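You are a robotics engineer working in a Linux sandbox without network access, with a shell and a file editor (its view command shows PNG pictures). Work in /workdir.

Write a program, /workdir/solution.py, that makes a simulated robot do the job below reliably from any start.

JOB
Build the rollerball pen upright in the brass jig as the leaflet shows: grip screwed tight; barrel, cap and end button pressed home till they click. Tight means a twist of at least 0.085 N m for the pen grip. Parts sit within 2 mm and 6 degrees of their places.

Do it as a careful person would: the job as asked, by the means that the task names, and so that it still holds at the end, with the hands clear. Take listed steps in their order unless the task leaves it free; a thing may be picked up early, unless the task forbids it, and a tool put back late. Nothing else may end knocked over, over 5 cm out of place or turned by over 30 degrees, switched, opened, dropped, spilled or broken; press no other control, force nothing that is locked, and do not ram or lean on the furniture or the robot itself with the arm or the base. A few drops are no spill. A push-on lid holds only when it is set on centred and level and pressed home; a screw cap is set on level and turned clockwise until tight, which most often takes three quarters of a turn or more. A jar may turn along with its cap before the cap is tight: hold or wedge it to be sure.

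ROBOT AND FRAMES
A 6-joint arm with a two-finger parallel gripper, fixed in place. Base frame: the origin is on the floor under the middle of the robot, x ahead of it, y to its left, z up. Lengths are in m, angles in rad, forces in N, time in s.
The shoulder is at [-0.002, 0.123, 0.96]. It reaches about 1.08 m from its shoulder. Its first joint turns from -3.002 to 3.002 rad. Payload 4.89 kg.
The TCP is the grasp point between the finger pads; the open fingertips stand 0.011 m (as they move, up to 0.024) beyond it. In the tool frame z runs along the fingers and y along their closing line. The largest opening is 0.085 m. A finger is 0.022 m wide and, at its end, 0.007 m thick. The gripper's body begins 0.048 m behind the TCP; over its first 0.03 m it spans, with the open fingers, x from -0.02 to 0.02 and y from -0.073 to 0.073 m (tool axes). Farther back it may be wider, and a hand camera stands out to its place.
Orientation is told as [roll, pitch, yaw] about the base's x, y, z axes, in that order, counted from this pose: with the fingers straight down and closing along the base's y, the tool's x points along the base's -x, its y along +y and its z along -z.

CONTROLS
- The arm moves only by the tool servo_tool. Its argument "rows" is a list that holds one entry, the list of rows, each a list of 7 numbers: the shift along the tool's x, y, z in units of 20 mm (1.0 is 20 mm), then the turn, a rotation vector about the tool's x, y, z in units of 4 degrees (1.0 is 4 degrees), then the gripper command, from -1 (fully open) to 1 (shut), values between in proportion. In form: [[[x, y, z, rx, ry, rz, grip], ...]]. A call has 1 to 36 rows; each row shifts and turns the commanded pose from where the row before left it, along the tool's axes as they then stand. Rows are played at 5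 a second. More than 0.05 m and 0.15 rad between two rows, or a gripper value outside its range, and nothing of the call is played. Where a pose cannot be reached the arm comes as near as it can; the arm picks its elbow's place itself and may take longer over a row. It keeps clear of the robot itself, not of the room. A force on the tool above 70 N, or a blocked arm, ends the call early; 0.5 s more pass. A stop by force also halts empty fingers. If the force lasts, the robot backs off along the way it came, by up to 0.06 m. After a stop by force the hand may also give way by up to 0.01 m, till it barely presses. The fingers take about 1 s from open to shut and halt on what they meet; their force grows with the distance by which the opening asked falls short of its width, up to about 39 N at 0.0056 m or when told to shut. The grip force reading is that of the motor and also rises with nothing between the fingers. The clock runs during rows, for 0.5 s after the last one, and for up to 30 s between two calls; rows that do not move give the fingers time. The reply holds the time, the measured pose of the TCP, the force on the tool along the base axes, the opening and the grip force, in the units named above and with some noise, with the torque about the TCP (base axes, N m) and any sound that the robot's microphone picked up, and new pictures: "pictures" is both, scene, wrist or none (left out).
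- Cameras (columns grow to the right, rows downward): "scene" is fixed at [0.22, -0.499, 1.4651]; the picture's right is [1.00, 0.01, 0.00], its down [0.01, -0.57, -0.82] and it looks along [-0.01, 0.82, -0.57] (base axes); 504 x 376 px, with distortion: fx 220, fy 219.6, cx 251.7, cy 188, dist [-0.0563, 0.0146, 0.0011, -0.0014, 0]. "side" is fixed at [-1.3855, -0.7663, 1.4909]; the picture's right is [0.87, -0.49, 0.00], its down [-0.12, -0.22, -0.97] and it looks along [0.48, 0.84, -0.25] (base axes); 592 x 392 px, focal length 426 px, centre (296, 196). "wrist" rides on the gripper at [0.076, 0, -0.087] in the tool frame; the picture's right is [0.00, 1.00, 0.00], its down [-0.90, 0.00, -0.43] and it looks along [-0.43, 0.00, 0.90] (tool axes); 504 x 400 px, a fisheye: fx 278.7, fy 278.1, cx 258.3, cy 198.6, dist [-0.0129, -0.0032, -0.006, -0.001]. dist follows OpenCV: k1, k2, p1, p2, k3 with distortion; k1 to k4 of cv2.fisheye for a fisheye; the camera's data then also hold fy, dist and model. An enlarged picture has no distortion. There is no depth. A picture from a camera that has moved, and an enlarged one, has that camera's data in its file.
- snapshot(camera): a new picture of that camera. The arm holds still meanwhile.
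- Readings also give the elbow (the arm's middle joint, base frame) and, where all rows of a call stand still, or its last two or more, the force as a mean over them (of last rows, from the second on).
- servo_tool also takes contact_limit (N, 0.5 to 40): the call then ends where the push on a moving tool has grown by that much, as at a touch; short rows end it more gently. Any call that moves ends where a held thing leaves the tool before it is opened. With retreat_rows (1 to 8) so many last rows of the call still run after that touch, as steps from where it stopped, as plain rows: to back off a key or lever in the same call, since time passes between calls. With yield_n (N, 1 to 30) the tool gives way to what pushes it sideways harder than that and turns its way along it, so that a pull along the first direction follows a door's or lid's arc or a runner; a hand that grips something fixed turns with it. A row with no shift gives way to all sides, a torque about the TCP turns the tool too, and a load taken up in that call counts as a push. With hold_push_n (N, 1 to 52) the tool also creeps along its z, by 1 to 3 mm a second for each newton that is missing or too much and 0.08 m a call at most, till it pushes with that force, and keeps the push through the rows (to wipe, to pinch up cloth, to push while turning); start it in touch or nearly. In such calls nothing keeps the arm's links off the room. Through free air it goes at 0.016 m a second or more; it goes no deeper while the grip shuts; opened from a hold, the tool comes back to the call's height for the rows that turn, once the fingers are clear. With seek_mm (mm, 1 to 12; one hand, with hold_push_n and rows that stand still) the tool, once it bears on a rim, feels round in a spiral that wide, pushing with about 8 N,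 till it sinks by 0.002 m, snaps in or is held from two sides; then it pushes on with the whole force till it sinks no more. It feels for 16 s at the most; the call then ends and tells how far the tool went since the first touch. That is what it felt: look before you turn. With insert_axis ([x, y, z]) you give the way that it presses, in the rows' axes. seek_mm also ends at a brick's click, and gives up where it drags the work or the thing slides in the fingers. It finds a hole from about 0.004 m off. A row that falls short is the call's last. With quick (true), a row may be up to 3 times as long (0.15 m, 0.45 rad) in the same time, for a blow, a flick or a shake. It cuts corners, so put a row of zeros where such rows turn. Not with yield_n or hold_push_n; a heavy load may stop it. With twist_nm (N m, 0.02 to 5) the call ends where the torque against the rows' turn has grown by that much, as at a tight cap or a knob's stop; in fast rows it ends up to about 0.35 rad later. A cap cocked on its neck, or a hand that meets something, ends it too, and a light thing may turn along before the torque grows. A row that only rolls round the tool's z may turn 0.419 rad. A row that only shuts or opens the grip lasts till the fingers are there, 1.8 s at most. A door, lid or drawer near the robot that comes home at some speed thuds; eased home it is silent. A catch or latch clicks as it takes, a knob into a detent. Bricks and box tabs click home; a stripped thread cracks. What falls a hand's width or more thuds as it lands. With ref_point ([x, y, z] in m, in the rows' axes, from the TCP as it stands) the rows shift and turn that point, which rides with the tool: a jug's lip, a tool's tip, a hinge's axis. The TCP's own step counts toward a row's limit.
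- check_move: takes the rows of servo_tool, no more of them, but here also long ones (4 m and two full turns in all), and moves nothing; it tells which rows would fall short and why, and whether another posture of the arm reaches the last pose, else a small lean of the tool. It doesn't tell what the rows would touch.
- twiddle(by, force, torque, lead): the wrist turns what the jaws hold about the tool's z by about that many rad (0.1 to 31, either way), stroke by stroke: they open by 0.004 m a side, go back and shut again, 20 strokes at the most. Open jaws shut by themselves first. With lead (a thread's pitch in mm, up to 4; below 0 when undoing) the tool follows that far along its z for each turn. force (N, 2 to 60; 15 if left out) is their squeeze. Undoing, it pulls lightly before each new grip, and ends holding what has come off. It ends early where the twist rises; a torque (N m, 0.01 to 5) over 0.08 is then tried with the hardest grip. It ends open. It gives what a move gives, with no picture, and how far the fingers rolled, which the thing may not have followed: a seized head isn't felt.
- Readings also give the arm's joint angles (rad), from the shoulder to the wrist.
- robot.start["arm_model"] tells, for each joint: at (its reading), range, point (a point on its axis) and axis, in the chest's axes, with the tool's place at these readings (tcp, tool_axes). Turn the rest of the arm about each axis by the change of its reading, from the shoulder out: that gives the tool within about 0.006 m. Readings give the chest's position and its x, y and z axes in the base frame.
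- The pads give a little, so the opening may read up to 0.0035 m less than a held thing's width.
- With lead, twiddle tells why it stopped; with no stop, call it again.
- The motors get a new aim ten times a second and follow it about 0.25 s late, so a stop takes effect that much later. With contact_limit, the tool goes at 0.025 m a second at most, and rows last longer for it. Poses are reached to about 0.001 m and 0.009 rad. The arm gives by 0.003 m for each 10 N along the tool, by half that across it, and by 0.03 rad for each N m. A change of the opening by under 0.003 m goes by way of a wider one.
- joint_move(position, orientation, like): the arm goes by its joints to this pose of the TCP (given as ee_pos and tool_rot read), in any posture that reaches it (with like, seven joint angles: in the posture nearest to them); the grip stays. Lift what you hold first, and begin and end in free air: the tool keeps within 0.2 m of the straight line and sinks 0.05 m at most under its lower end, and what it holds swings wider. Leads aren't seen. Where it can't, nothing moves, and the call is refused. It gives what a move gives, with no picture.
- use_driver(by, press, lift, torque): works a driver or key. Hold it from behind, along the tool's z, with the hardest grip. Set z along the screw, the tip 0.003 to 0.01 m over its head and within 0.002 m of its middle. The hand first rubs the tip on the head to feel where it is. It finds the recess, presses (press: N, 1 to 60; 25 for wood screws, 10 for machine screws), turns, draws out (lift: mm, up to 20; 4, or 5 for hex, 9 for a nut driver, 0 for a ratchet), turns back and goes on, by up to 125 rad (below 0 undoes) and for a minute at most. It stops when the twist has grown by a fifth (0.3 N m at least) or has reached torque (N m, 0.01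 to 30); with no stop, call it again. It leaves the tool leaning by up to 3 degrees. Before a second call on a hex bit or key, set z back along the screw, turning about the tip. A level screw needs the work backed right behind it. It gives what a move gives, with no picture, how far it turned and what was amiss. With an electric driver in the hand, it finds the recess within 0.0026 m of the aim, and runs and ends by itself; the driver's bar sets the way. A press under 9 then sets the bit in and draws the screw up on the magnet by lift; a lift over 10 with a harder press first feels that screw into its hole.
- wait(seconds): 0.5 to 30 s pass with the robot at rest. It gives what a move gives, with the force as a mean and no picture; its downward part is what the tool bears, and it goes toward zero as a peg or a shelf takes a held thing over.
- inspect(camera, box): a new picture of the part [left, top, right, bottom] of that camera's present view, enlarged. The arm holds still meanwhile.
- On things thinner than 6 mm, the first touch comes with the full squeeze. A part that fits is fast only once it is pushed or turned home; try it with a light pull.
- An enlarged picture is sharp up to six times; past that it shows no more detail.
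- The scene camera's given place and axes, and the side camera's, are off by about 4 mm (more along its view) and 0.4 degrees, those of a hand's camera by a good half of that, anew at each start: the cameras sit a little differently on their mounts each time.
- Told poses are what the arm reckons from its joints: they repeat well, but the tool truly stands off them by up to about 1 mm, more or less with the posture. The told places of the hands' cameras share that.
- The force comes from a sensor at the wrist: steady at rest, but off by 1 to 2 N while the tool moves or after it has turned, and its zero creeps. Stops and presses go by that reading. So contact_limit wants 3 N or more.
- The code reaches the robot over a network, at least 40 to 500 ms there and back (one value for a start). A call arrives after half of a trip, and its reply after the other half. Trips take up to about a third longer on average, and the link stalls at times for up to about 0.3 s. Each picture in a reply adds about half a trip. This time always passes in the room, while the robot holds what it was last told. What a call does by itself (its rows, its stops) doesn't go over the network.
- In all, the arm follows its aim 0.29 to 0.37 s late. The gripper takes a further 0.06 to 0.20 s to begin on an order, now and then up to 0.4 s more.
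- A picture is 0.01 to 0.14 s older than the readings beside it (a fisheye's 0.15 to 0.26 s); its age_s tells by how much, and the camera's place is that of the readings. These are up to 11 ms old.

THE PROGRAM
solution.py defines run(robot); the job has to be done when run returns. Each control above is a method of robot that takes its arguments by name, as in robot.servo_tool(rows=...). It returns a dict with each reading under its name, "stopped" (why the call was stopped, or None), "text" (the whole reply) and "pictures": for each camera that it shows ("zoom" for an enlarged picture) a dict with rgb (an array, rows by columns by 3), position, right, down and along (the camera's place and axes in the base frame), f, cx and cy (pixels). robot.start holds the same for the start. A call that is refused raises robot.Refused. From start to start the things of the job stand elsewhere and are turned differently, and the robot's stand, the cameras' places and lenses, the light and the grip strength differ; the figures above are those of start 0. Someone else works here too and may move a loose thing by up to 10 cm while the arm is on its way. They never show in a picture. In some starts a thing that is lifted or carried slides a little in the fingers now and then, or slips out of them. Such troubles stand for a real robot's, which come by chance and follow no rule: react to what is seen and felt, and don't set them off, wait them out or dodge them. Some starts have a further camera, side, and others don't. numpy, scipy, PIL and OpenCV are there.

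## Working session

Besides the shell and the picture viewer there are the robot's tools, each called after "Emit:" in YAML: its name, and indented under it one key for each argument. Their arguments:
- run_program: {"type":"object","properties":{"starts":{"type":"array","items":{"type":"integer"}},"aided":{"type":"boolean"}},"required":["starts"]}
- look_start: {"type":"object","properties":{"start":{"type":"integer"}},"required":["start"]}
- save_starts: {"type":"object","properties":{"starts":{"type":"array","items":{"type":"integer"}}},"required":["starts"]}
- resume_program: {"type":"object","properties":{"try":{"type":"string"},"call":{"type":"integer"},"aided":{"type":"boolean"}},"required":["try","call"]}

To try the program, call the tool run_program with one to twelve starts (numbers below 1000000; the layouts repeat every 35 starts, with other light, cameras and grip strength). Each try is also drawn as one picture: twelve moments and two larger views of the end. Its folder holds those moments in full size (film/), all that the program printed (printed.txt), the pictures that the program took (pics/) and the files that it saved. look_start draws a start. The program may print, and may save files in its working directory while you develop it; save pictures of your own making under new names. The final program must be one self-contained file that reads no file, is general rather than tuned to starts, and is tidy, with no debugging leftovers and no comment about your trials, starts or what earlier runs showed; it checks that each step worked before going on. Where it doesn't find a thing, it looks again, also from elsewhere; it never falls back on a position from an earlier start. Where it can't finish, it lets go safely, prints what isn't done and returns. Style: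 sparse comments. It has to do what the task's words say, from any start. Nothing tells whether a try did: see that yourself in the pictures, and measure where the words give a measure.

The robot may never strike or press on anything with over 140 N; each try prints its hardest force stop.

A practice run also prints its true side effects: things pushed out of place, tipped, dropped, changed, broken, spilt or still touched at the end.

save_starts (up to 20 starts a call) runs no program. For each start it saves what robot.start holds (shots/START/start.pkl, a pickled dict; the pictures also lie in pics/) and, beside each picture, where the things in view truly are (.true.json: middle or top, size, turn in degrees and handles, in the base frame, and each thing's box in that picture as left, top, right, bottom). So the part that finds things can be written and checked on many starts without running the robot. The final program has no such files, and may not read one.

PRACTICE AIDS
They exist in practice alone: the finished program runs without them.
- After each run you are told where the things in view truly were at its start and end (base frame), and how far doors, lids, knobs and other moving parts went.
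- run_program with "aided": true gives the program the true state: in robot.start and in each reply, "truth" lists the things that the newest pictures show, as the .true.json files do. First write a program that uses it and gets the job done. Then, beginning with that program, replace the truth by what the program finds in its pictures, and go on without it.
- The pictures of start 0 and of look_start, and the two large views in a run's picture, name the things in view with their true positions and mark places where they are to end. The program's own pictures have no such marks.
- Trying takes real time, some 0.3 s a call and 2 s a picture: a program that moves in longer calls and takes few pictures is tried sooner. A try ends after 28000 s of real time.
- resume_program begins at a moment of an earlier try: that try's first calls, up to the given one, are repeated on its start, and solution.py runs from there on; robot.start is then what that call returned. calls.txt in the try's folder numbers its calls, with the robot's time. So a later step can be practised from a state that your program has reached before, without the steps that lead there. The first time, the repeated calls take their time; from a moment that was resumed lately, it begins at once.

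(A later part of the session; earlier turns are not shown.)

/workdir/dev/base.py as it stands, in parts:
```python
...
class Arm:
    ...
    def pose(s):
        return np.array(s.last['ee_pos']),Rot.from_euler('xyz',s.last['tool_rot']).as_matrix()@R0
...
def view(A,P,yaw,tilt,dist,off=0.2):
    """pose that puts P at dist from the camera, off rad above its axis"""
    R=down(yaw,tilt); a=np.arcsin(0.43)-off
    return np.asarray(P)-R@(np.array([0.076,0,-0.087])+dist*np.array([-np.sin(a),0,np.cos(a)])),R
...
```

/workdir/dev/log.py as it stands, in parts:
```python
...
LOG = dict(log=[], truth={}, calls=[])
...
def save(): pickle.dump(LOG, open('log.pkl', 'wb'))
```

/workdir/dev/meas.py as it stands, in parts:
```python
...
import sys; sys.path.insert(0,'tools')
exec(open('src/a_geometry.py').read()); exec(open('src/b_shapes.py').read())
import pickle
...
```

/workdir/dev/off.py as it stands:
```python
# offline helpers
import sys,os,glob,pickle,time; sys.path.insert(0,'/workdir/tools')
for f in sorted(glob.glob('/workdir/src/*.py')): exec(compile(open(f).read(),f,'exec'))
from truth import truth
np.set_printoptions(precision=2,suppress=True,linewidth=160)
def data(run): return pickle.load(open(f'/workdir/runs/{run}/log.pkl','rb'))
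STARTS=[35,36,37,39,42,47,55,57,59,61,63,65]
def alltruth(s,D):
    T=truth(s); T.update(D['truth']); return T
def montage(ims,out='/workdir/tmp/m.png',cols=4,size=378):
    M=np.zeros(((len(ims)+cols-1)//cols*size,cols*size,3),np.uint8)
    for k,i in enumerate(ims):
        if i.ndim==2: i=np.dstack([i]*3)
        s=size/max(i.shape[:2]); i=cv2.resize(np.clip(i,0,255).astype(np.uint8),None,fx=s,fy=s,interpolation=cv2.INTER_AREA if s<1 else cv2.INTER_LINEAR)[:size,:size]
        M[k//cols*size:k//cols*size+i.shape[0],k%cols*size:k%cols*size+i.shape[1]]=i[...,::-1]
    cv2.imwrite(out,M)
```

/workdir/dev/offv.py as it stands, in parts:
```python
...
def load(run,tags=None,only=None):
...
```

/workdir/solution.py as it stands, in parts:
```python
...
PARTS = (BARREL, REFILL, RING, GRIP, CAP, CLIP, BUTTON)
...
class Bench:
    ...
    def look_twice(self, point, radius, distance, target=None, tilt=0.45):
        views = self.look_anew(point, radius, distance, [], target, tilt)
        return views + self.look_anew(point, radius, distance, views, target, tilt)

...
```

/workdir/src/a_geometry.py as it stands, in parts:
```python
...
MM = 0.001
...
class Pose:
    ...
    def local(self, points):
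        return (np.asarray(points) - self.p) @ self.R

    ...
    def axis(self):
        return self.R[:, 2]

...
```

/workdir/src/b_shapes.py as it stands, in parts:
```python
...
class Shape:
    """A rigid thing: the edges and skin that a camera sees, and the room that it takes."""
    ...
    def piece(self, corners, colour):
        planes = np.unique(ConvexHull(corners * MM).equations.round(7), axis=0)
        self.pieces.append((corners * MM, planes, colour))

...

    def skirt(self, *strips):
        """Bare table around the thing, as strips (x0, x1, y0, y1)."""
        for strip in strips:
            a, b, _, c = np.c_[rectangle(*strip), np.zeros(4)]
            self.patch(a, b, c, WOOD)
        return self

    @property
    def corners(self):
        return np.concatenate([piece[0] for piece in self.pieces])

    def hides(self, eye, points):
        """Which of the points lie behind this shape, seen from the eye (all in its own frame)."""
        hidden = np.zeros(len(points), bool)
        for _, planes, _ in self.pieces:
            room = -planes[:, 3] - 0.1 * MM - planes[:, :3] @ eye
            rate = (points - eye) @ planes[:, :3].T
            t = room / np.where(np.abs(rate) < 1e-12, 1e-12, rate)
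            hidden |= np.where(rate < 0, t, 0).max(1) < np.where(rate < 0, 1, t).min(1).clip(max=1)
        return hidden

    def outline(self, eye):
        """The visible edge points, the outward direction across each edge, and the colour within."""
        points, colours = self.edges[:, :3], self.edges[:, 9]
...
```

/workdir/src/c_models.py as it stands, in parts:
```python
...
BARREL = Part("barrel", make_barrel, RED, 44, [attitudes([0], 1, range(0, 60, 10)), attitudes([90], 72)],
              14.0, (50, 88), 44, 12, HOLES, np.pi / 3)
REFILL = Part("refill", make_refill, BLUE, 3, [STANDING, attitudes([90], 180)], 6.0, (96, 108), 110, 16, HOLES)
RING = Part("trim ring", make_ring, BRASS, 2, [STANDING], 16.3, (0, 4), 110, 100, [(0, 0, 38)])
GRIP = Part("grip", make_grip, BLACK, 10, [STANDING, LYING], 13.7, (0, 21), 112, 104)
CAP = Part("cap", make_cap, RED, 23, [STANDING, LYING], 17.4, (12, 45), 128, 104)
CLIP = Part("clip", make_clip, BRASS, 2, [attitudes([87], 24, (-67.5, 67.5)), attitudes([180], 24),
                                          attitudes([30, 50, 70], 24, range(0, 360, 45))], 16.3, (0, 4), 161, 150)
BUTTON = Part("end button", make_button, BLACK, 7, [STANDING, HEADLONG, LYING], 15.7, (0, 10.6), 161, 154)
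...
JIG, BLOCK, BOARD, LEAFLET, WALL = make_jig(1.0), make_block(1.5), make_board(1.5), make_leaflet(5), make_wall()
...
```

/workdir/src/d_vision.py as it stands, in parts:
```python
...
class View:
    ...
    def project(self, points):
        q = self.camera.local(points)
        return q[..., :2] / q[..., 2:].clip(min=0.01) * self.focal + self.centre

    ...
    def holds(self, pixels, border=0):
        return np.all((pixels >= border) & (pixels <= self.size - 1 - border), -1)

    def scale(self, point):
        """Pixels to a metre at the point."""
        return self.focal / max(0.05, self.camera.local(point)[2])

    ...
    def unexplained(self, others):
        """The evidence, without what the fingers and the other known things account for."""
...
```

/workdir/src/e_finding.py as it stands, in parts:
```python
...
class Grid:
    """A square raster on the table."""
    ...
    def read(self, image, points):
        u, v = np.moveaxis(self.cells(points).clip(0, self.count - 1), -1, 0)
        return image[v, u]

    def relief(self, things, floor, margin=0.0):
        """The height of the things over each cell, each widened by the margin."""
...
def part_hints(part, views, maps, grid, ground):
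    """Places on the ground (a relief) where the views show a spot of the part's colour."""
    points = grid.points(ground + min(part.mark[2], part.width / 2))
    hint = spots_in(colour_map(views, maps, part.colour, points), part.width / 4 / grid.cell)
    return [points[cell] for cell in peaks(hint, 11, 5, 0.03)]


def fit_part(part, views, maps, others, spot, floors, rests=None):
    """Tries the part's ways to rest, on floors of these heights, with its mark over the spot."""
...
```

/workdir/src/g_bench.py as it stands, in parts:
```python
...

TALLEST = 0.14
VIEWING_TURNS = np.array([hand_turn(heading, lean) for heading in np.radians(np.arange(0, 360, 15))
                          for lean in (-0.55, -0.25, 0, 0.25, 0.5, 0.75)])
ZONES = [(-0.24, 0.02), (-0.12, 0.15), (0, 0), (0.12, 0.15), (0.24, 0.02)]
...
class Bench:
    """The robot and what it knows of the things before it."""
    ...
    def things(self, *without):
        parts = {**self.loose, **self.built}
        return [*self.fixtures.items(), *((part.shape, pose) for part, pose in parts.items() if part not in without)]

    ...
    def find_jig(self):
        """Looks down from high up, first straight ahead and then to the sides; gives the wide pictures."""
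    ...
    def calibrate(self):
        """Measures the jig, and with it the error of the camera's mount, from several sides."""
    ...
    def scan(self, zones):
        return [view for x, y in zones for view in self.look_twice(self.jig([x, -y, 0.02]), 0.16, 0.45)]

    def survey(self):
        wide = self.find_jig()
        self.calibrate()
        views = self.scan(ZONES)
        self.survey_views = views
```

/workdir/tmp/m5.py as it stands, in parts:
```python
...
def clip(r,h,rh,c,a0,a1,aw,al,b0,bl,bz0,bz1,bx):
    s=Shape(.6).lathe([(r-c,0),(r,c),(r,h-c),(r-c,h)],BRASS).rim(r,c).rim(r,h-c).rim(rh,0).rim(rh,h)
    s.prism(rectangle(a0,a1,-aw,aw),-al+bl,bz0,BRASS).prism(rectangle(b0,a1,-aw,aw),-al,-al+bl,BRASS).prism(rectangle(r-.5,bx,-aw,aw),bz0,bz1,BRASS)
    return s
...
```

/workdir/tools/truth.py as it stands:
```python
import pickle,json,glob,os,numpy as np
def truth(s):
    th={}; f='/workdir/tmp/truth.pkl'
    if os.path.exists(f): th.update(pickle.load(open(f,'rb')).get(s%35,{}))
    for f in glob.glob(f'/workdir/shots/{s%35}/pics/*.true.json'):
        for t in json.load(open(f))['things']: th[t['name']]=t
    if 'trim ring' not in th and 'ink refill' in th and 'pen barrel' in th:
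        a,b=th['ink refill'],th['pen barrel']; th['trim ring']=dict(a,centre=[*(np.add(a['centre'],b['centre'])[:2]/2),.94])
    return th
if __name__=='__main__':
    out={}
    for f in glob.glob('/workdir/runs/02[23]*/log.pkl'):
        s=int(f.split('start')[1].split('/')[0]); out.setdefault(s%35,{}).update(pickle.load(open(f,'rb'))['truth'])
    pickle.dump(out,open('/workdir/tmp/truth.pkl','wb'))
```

```bash
cd /workdir && python3 - <<'E'
s=open('src/g_bench.py').read()
i=s.index('    def survey(self):')
s=s[:i]+'''    def floors(self, spot):
        """The heights of the table and of the slabs that lie at the spot or close by."""
        slabs = [(self.fixtures[shape], shape.pieces[0][0].max(0)) for shape in (JIG, BOARD, BLOCK)]
        past = [(np.max(np.abs(pose.local(spot))[:2] - size[:2]), size[2]) for pose, size in slabs]
        heights = [top for by, top in past if by < 15 * MM] + [0.0] * int(min(past)[0] > -15 * MM)
        return self.jig.p[2] + np.array(heights)

    def identify(self, part, views, middle, half):
        """The best fit of the part, on its slots or anywhere in a square about the middle."""
        others = self.things(part)
        maps = [view.unexplained(others) for view in views]
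        fits = [(None, 0.0)]
        for slot in self.fixtures[BLOCK](part.slots.reshape(-1, 3)):
            if np.abs(slot - middle).max() < half:
                fits.append(fit_part(part, views, maps, others, slot, slot[2:], part.rests[:1]))
        if max(fit[1] for fit in fits) < SURE:
            grid = Grid(middle, half, 1.5 * MM)
            slabs = [(shape.slab, self.fixtures[shape]) for shape in (JIG, BOARD, BLOCK)]
            for spot in part_hints(part, views, maps, grid, grid.relief(slabs, self.jig.p[2])):
                fits.append(fit_part(part, views, maps, others, spot, self.floors(spot)))
        return max(fits, key=lambda fit: fit[1])

    def survey(self):
        wide = self.find_jig()
        self.calibrate()
        views = self.scan(ZONES)
        self.survey_views = views
'''
s=s.replace('TALLEST = 0.14\n','TALLEST, SURE = 0.14, 0.2\n')
open('src/g_bench.py','w').write(s)
s=open('src/b_shapes.py').read()
s=s.replace('''    @property
    def corners(self):''','''    @property
    def slab(self):
        """Only the lowest piece."""
        shape = Shape()
        shape.pieces = self.pieces[:1]
        return shape

    @property
    def corners(self):''')
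open('src/b_shapes.py','w').write(s)
E
cat >> dev/offv.py <<'E'
TN={'barrel':'pen barrel','refill':'ink refill','trim ring':'trim ring','grip':'pen grip','cap':'pen cap','clip':'pocket clip','end button':'end button'}
def bench(V,fix):
    b=Bench.__new__(Bench); b.eye=V[0].eye; b.jig=fix['jig']; b.fixtures={JIG:fix['jig'],LEAFLET:fix['leaflet'],WALL:fix['leaflet']}
    if 'board' in fix: b.fixtures[BOARD]=fix['board']
    if 'block' in fix: b.fixtures[BLOCK]=fix['block']
    b.loose={}; b.built={}; b.held=None; b.surveyed=True
    return b
def perr(part,pose,t):
    "error of the bounding box middle against truth (mm), tilt found, tilt true"
    if pose is None or t is None: return None
    c=pose((part.shape.corners.min(0)+part.shape.corners.max(0))/2)
    return ((c-t['centre'])*1e3).round(1), round(np.degrees(np.arccos(pose.axis[2].clip(-1,1)))), t['tilt']
E
cat > tmp/f5.py <<'E'
exec(open('dev/off.py').read()); exec(open('dev/offv.py').read())
F=pickle.load(open('tmp/fix2.pkl','rb'))
for s in [int(a) for a in sys.argv[1:]] or F:
    V,D=load(f'024_start{s}',['scan']); T=truth(s); f={n:Pose(*p) for n,p in F[s].items()}; f['leaflet']=f['leaf']
    b=bench(V,f); print(s)
    for part in (BARREL,RING,REFILL,CAP,GRIP,BUTTON,CLIP):
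        t=time.time(); pose,q=b.identify(part,V,b.jig.p,.45)
        if pose: b.loose[part]=pose
        print('  %-10s q %.2f'%(part.name,q),perr(part,pose,T.get(TN[part.name])),'t %.1f'%(time.time()-t))
E
python3 tmp/f5.py
```

```text
70
  barrel     q 0.00 None t 4.1
  trim ring  q 0.09 (array([ 179. , -290.3,  -23. ]), 1, 0) t 0.8
  refill     q 0.39 (array([ 0.5, -2. , -1.3]), 0, 0) t 0.8
  cap        q 0.06 (array([-1.1, -1. , -2.2]), 0, 0) t 2.1
  grip       q 0.08 (array([ -20. , -490.1,  -22.6]), 89, 0) t 1.0
  end button q 0.51 (array([ 1. , -0.3, -4.7]), 1, 0) t 1.4
  clip       q 0.03 (array([-320.8,  136.4,  -20.7]), 87, 90) t 1.8
82
  barrel     q 0.39 (array([346.7, 296.8,  -6.6]), 1, 0) t 3.4
  trim ring  q 0.22 (array([ 0.8, -0.5,  0.1]), 1, 0) t 0.3
  refill     q 0.53 (array([ 0.9, -0.3,  3.6]), 0, 0) t 0.9
  cap        q 0.10 (array([-0. ,  0.5,  0. ]), 0, 0) t 1.9
  grip       q 0.11 (array([-245.4, -423.8,   -9.2]), 90, 0) t 1.1
  end button q 0.63 (array([-0.5, -1. , -0. ]), 179, 180) t 1.8
  clip       q 0.17 (array([428.5, 552. , -28. ]), 67, 87) t 1.5
90
  barrel     q 0.36 (array([341.3, 211.3,  -6.6]), 1, 0) t 3.3
  trim ring  q 0.26 (array([0.5, 0.6, 0.3]), 0, 0) t 0.3
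  refill     q 0.42 (array([-0.5,  0.4,  2.1]), 1, 0) t 0.8
  cap        q 0.06 (array([-0.4,  0.5,  0. ]), 2, 0) t 1.8
  grip       q 0.24 (array([ 0.1,  0.1, -0.1]), 1, 0) t 1.3
  end button q 0.30 (array([-149.9, -129.7,   -1.8]), 179, 90) t 1.6
  clip       q 0.23 (array([-0.4,  0.8, -1.1]), 87, 87) t 1.4
92
  barrel     q 0.15 (array([473.6, 227.2, -48.4]), 90, 0) t 3.2
  trim ring  q 0.22 (array([385.8, 230.9, -38.4]), 0, 0) t 0.6
  refill     q 0.62 (array([ 0.1, -1.6,  3.2]), 1, 0) t 0.8
  cap        q 0.16 (array([ 0.7, -1.8,  0.6]), 1, 0) t 1.9
  grip       q 0.11 (array([-238.8, -330. ,   -8.5]), 90, 0) t 1.1
  end button q 0.44 (array([ 0.4, -1.7, -2.3]), 178, 0) t 1.6
  clip       q 0.36 (array([ 1.3, -2. ,  0.7]), 87, 87) t 1.9
96
  barrel     q 0.00 (array([-294.9, -414.6,   -5.4]), 2, 0) t 3.2
  trim ring  q 0.36 (array([-0.4,  0.5,  1.1]), 2, 0) t 0.3
  refill     q 0.61 (array([-0.4,  0. , -0. ]), 0, 0) t 0.8
  cap        q 0.00 None t 1.4
  grip       q 0.32 (array([-0.5, -0. ,  1.5]), 1, 0) t 1.2
  end button q 0.48 (array([ 0.1,  0.7, -2.1]), 180, 0) t 1.7
  clip       q 0.32 (array([-0.2,  0.1,  1.1]), 87, 87) t 1.7
98
  barrel     q 0.00 None t 3.1
  trim ring  q 0.48 (array([-1.6,  0.3,  1.3]), 1, 0) t 0.3
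  refill     q 0.50 (array([-1.3, -0.3,  1.7]), 0, 0) t 0.8
  cap        q 0.06 (array([-0.7,  0.1,  1. ]), 1, 0) t 1.8
  grip       q 0.20 (array([375.6, 335. , -20.4]), 90, 0) t 1.1
  end button q 0.34 (array([-0.7,  0.2,  1.2]), 1, 0) t 1.8
  clip       q 0.26 (array([0.1, 0.2, 0.2]), 86, 87) t 1.9
100
  barrel     q 0.24 (array([363.5, 281.1, -48.3]), 90, 0) t 3.2
  trim ring  q 0.35 (array([-1. , -2. ,  1.3]), 1, 0) t 0.3
  refill     q 0.52 (array([-0.7, -2. ,  4.3]), 0, 0) t 0.6
  cap        q 0.17 (array([-1.3, -1.1,  0.8]), 1, 0) t 1.7
  grip       q 0.36 (array([-0.6, -1.8,  0.5]), 90, 92) t 1.2
  end button q 0.40 (array([-0.9, -1.3,  1. ]), 2, 0) t 1.6
  clip       q 0.34 (array([-1.4, -1.2,  0.3]), 87, 87) t 1.8
```

```bash
cd /workdir && cat > tmp/v3.py <<'E'
exec(open('dev/off.py').read()); exec(open('dev/offv.py').read())
PAL=np.array([(230,220,180),(255,200,0),(255,0,0),(0,0,0),(120,70,30),(255,255,255),(128,128,128),(0,0,255)])
def crop(v,im,c,r):
    u=v.project(c); h=r*v.scale(c); k=100/h; o=u-h
    return cv2.warpAffine(im.astype(np.float32),np.array([[k,0,-o[0]*k],[0,k,-o[1]*k]]),(200,200))
name,col=sys.argv[1],eval(sys.argv[2]); ims=[]
for s in [int(a) for a in sys.argv[3:]]:
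    V,D=load(f'024_start{s}',['scan']); c=np.array(truth(s)[name]['centre']); vs=[v for v in V if v.holds(v.project(c),10)][:4]; vs+=vs[:1]*(4-len(vs))
    for v in vs:
        ims+=[crop(v,v.rgb,c,.045),crop(v,127+127*v.evidence[col],c,.045)]
        u=v.project(c).astype(int); l=v.logs[u[1],u[0]]; print(s,v.rgb[u[1],u[0]].round(),'L %.2f a %.2f b %.2f'%(l[0]-np.log(220),l[0]-l[1],l[1]-l[2]),end=' | ')
    print()
montage(ims,cols=8,size=200)
E
python3 tmp/v3.py 'pen barrel' RED 70 82 90 92 96 98
```

```text
70 [171. 111.  69.] L -0.38 a 0.40 b 0.39 | 70 [95. 48. 31.] L -0.85 a 0.58 b 0.32 | 70 [128.  79.  50.] L -0.56 a 0.44 b 0.37 | 70 [106.  54.  36.] L -0.80 a 0.59 b 0.29 | 
82 [138.  83.  54.] L -0.39 a 0.43 b 0.33 | 82 [99. 48. 31.] L -0.76 a 0.60 b 0.30 | 82 [88. 48. 32.] L -0.73 a 0.50 b 0.29 | 82 [102.  49.  35.] L -0.63 a 0.62 b 0.23 | 
90 [218. 153.  98.] L -0.15 a 0.32 b 0.35 | 90 [114.  57.  39.] L -0.75 a 0.59 b 0.26 | 90 [112.  62.  41.] L -0.74 a 0.51 b 0.28 | 90 [109.  52.  36.] L -0.66 a 0.64 b 0.25 | 
92 [109.  57.  42.] L -0.79 a 0.57 b 0.29 | 92 [107.  66.  47.] L -0.73 a 0.45 b 0.33 | 92 [108.  52.  41.] L -0.74 a 0.65 b 0.24 | 92 [109.  57.  42.] L -0.79 a 0.57 b 0.29 | 
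96 [112.  73.  49.] L -0.65 a 0.40 b 0.31 | 96 [93. 50. 36.] L -0.80 a 0.54 b 0.26 | 96 [81. 44. 30.] L -0.81 a 0.53 b 0.30 | 96 [112.  73.  49.] L -0.65 a 0.40 b 0.31 | 
98 [139.  88.  63.] L -0.35 a 0.42 b 0.32 | 98 [97. 51. 37.] L -0.80 a 0.55 b 0.29 | 98 [82. 43. 30.] L -0.82 a 0.56 b 0.30 | 98 [104.  52.  41.] L -0.63 a 0.61 b 0.23 | 
```

View /workdir/tmp/m.png

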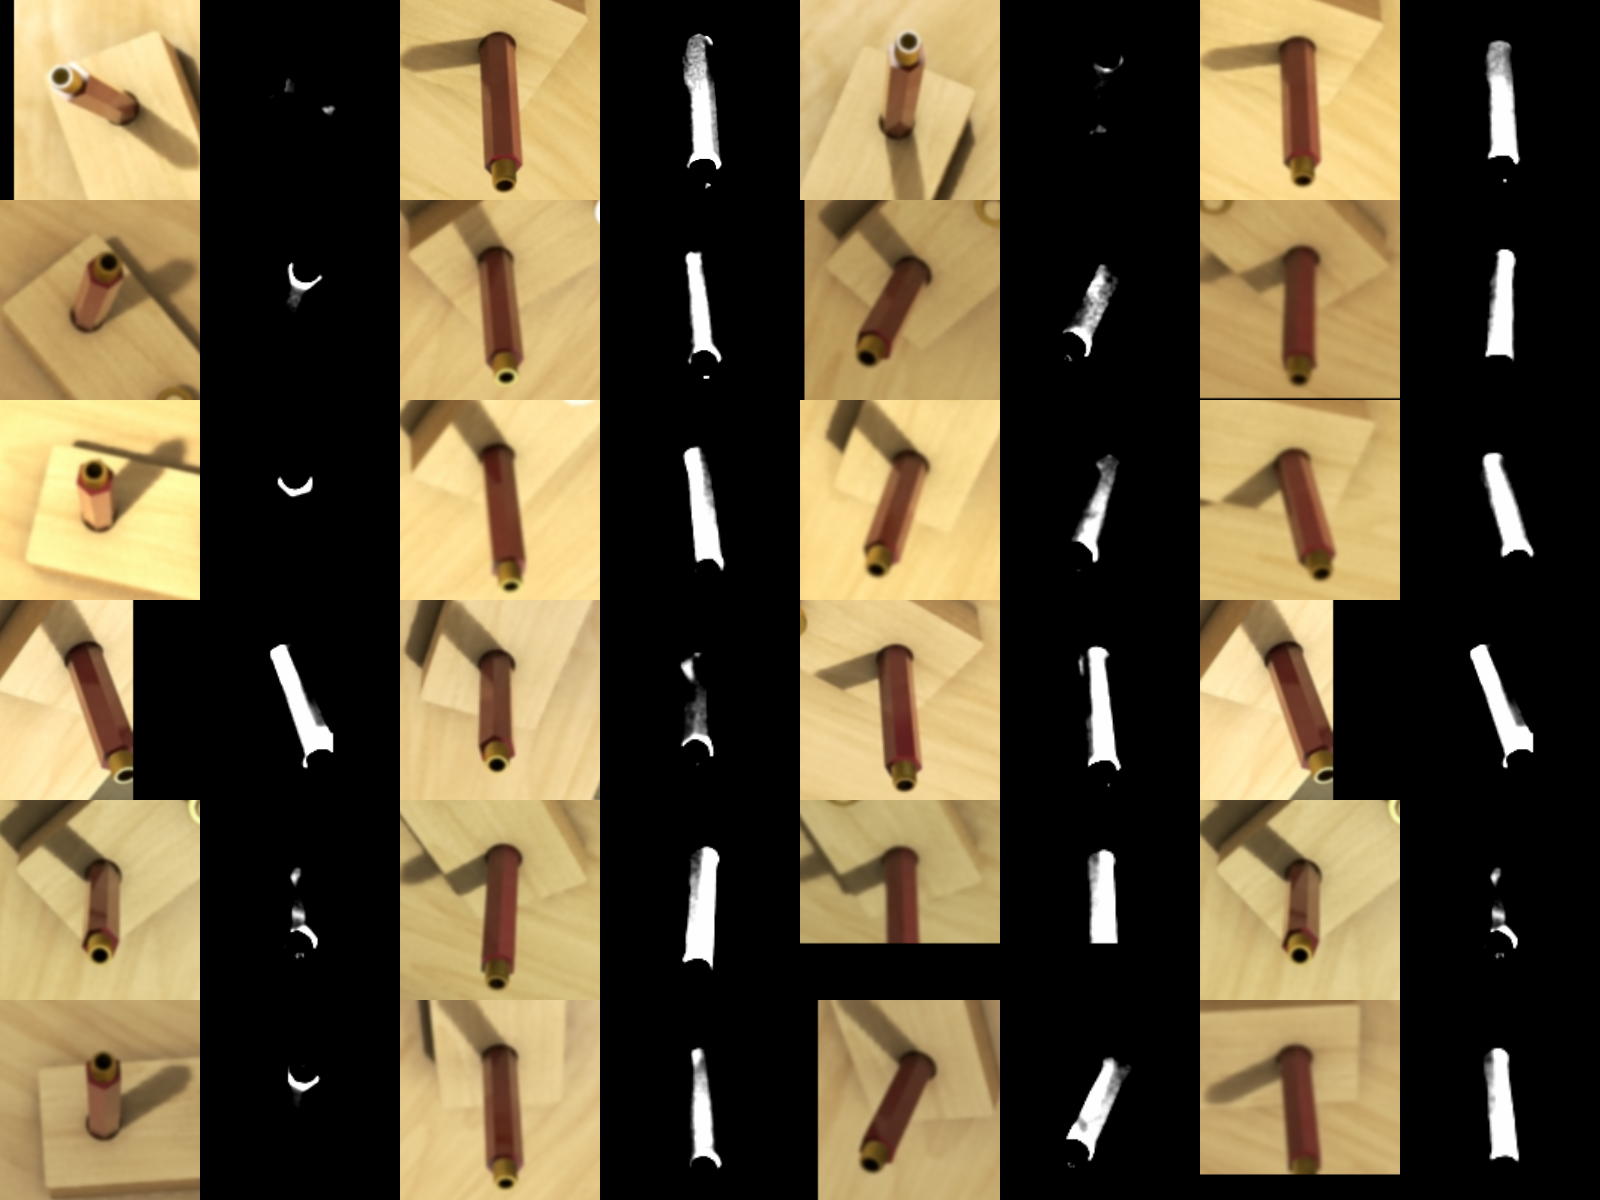

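```bash
cd /workdir && python3 tmp/v3.py 'pen grip' BLACK 70 82 92 98 && cp tmp/m.png tmp/m1.png && python3 tmp/v3.py 'pocket clip' BRASS 70 82 90 && python3 -c "
import cv2,numpy as np
cv2.imwrite('tmp/m.png',np.vstack([cv2.imread('tmp/m1.png'),cv2.imread('tmp/m.png')]))"
```

```text
70 [124.  86.  28.] L -0.66 a 0.33 b 0.88 | 70 [135.  79.  10.] L -0.58 a 0.48 b 1.39 | 70 [165. 108.  29.] L -0.36 a 0.40 b 1.05 | 70 [106.  66.  10.] L -0.72 a 0.43 b 1.28 | 
82 [136.  88.  28.] L -0.33 a 0.37 b 0.92 | 82 [134.  84.  16.] L -0.38 a 0.40 b 1.25 | 82 [144.  90.  18.] L -0.32 a 0.40 b 1.26 | 82 [117.  75.  18.] L -0.48 a 0.37 b 1.09 | 
92 [166. 108.  28.] L -0.32 a 0.42 b 1.15 | 92 [164. 109.  27.] L -0.41 a 0.40 b 1.15 | 92 [153.  99.  24.] L -0.38 a 0.42 b 1.17 | 92 [94. 66. 29.] L -0.72 a 0.33 b 0.72 | 
98 [122.  95.  43.] L -0.46 a 0.23 b 0.72 | 98 [116.  76.  18.] L -0.53 a 0.38 b 1.14 | 98 [129.  84.  20.] L -0.43 a 0.39 b 1.17 | 98 [143. 126.  94.] L -0.40 a 0.12 b 0.30 | 
70 [142. 108.  58.] L -0.52 a 0.26 b 0.51 | 70 [160. 126.  76.] L -0.33 a 0.23 b 0.43 | 70 [179. 144.  88.] L -0.14 a 0.21 b 0.43 | 70 [105.  79.  35.] L -0.69 a 0.27 b 0.65 | 
82 [165. 131.  82.] L -0.16 a 0.18 b 0.38 | 82 [132. 103.  63.] L -0.33 a 0.19 b 0.39 | 82 [153. 121.  75.] L -0.15 a 0.18 b 0.39 | 82 [171. 140.  90.] L -0.06 a 0.15 b 0.36 | 
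90 [201. 172. 113.] L -0.06 a 0.14 b 0.33 | 90 [195. 158.  96.] L -0.15 a 0.19 b 0.39 | 90 [201. 165. 103.] L -0.08 a 0.18 b 0.38 | 90 [218. 190. 129.] L -0.00 a 0.12 b 0.30 | 
```

View /workdir/tmp/m.png

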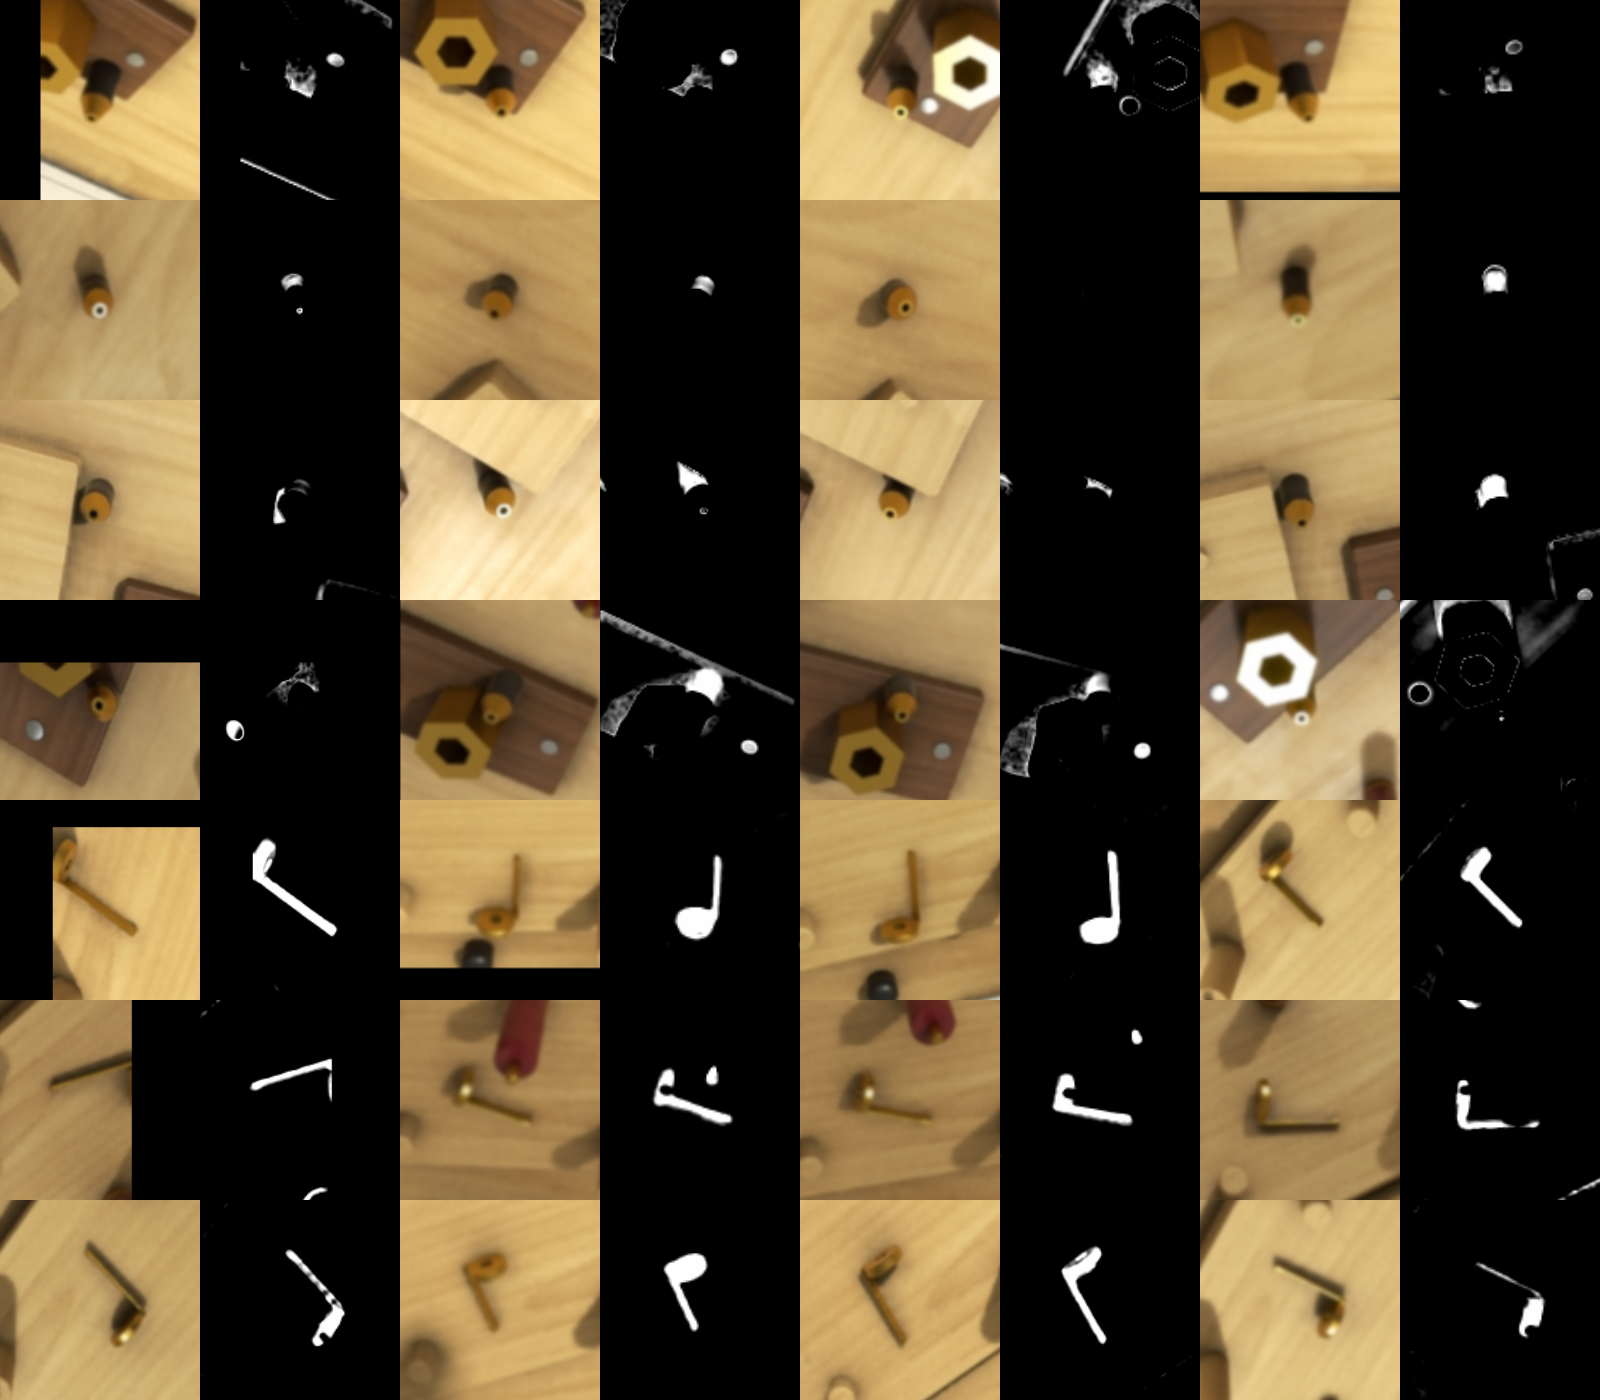

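```bash
cd /workdir && cat > dev/r2.py <<'E'
TN={'barrel':'pen barrel','refill':'ink refill','trim ring':'trim ring','grip':'pen grip','cap':'pen cap','clip':'pocket clip','end button':'end button'}
def close(b,part,c):
    return b.look_twice(c, part.length/2+.02, .26, tilt=.6)
def run(robot):
    b = Bench(robot)
    try:
        b.survey(); print('jig', (b.jig.p*1e3).round(1), 'cal', (b.eye.error*1e3).round(1), len(LOG['log']))
        for part in sorted(PARTS,key=lambda p:LOG['truth'].get(TN[p.name],{'centre':[0]})['centre'][0]):
            t=LOG['truth'].get(TN[part.name])
            if t:
                for v in close(b,part,np.array(t['centre'])): LOG['log'][v.index]['part']=part.name
    finally: save()
E
cat src/*.py dev/log.py dev/r2.py > solution.py; df -h /workdir | tail -1; du -sh runs
```

```text
/dev/vda        252G  2.2G   79G   3% /
690M	runs
```

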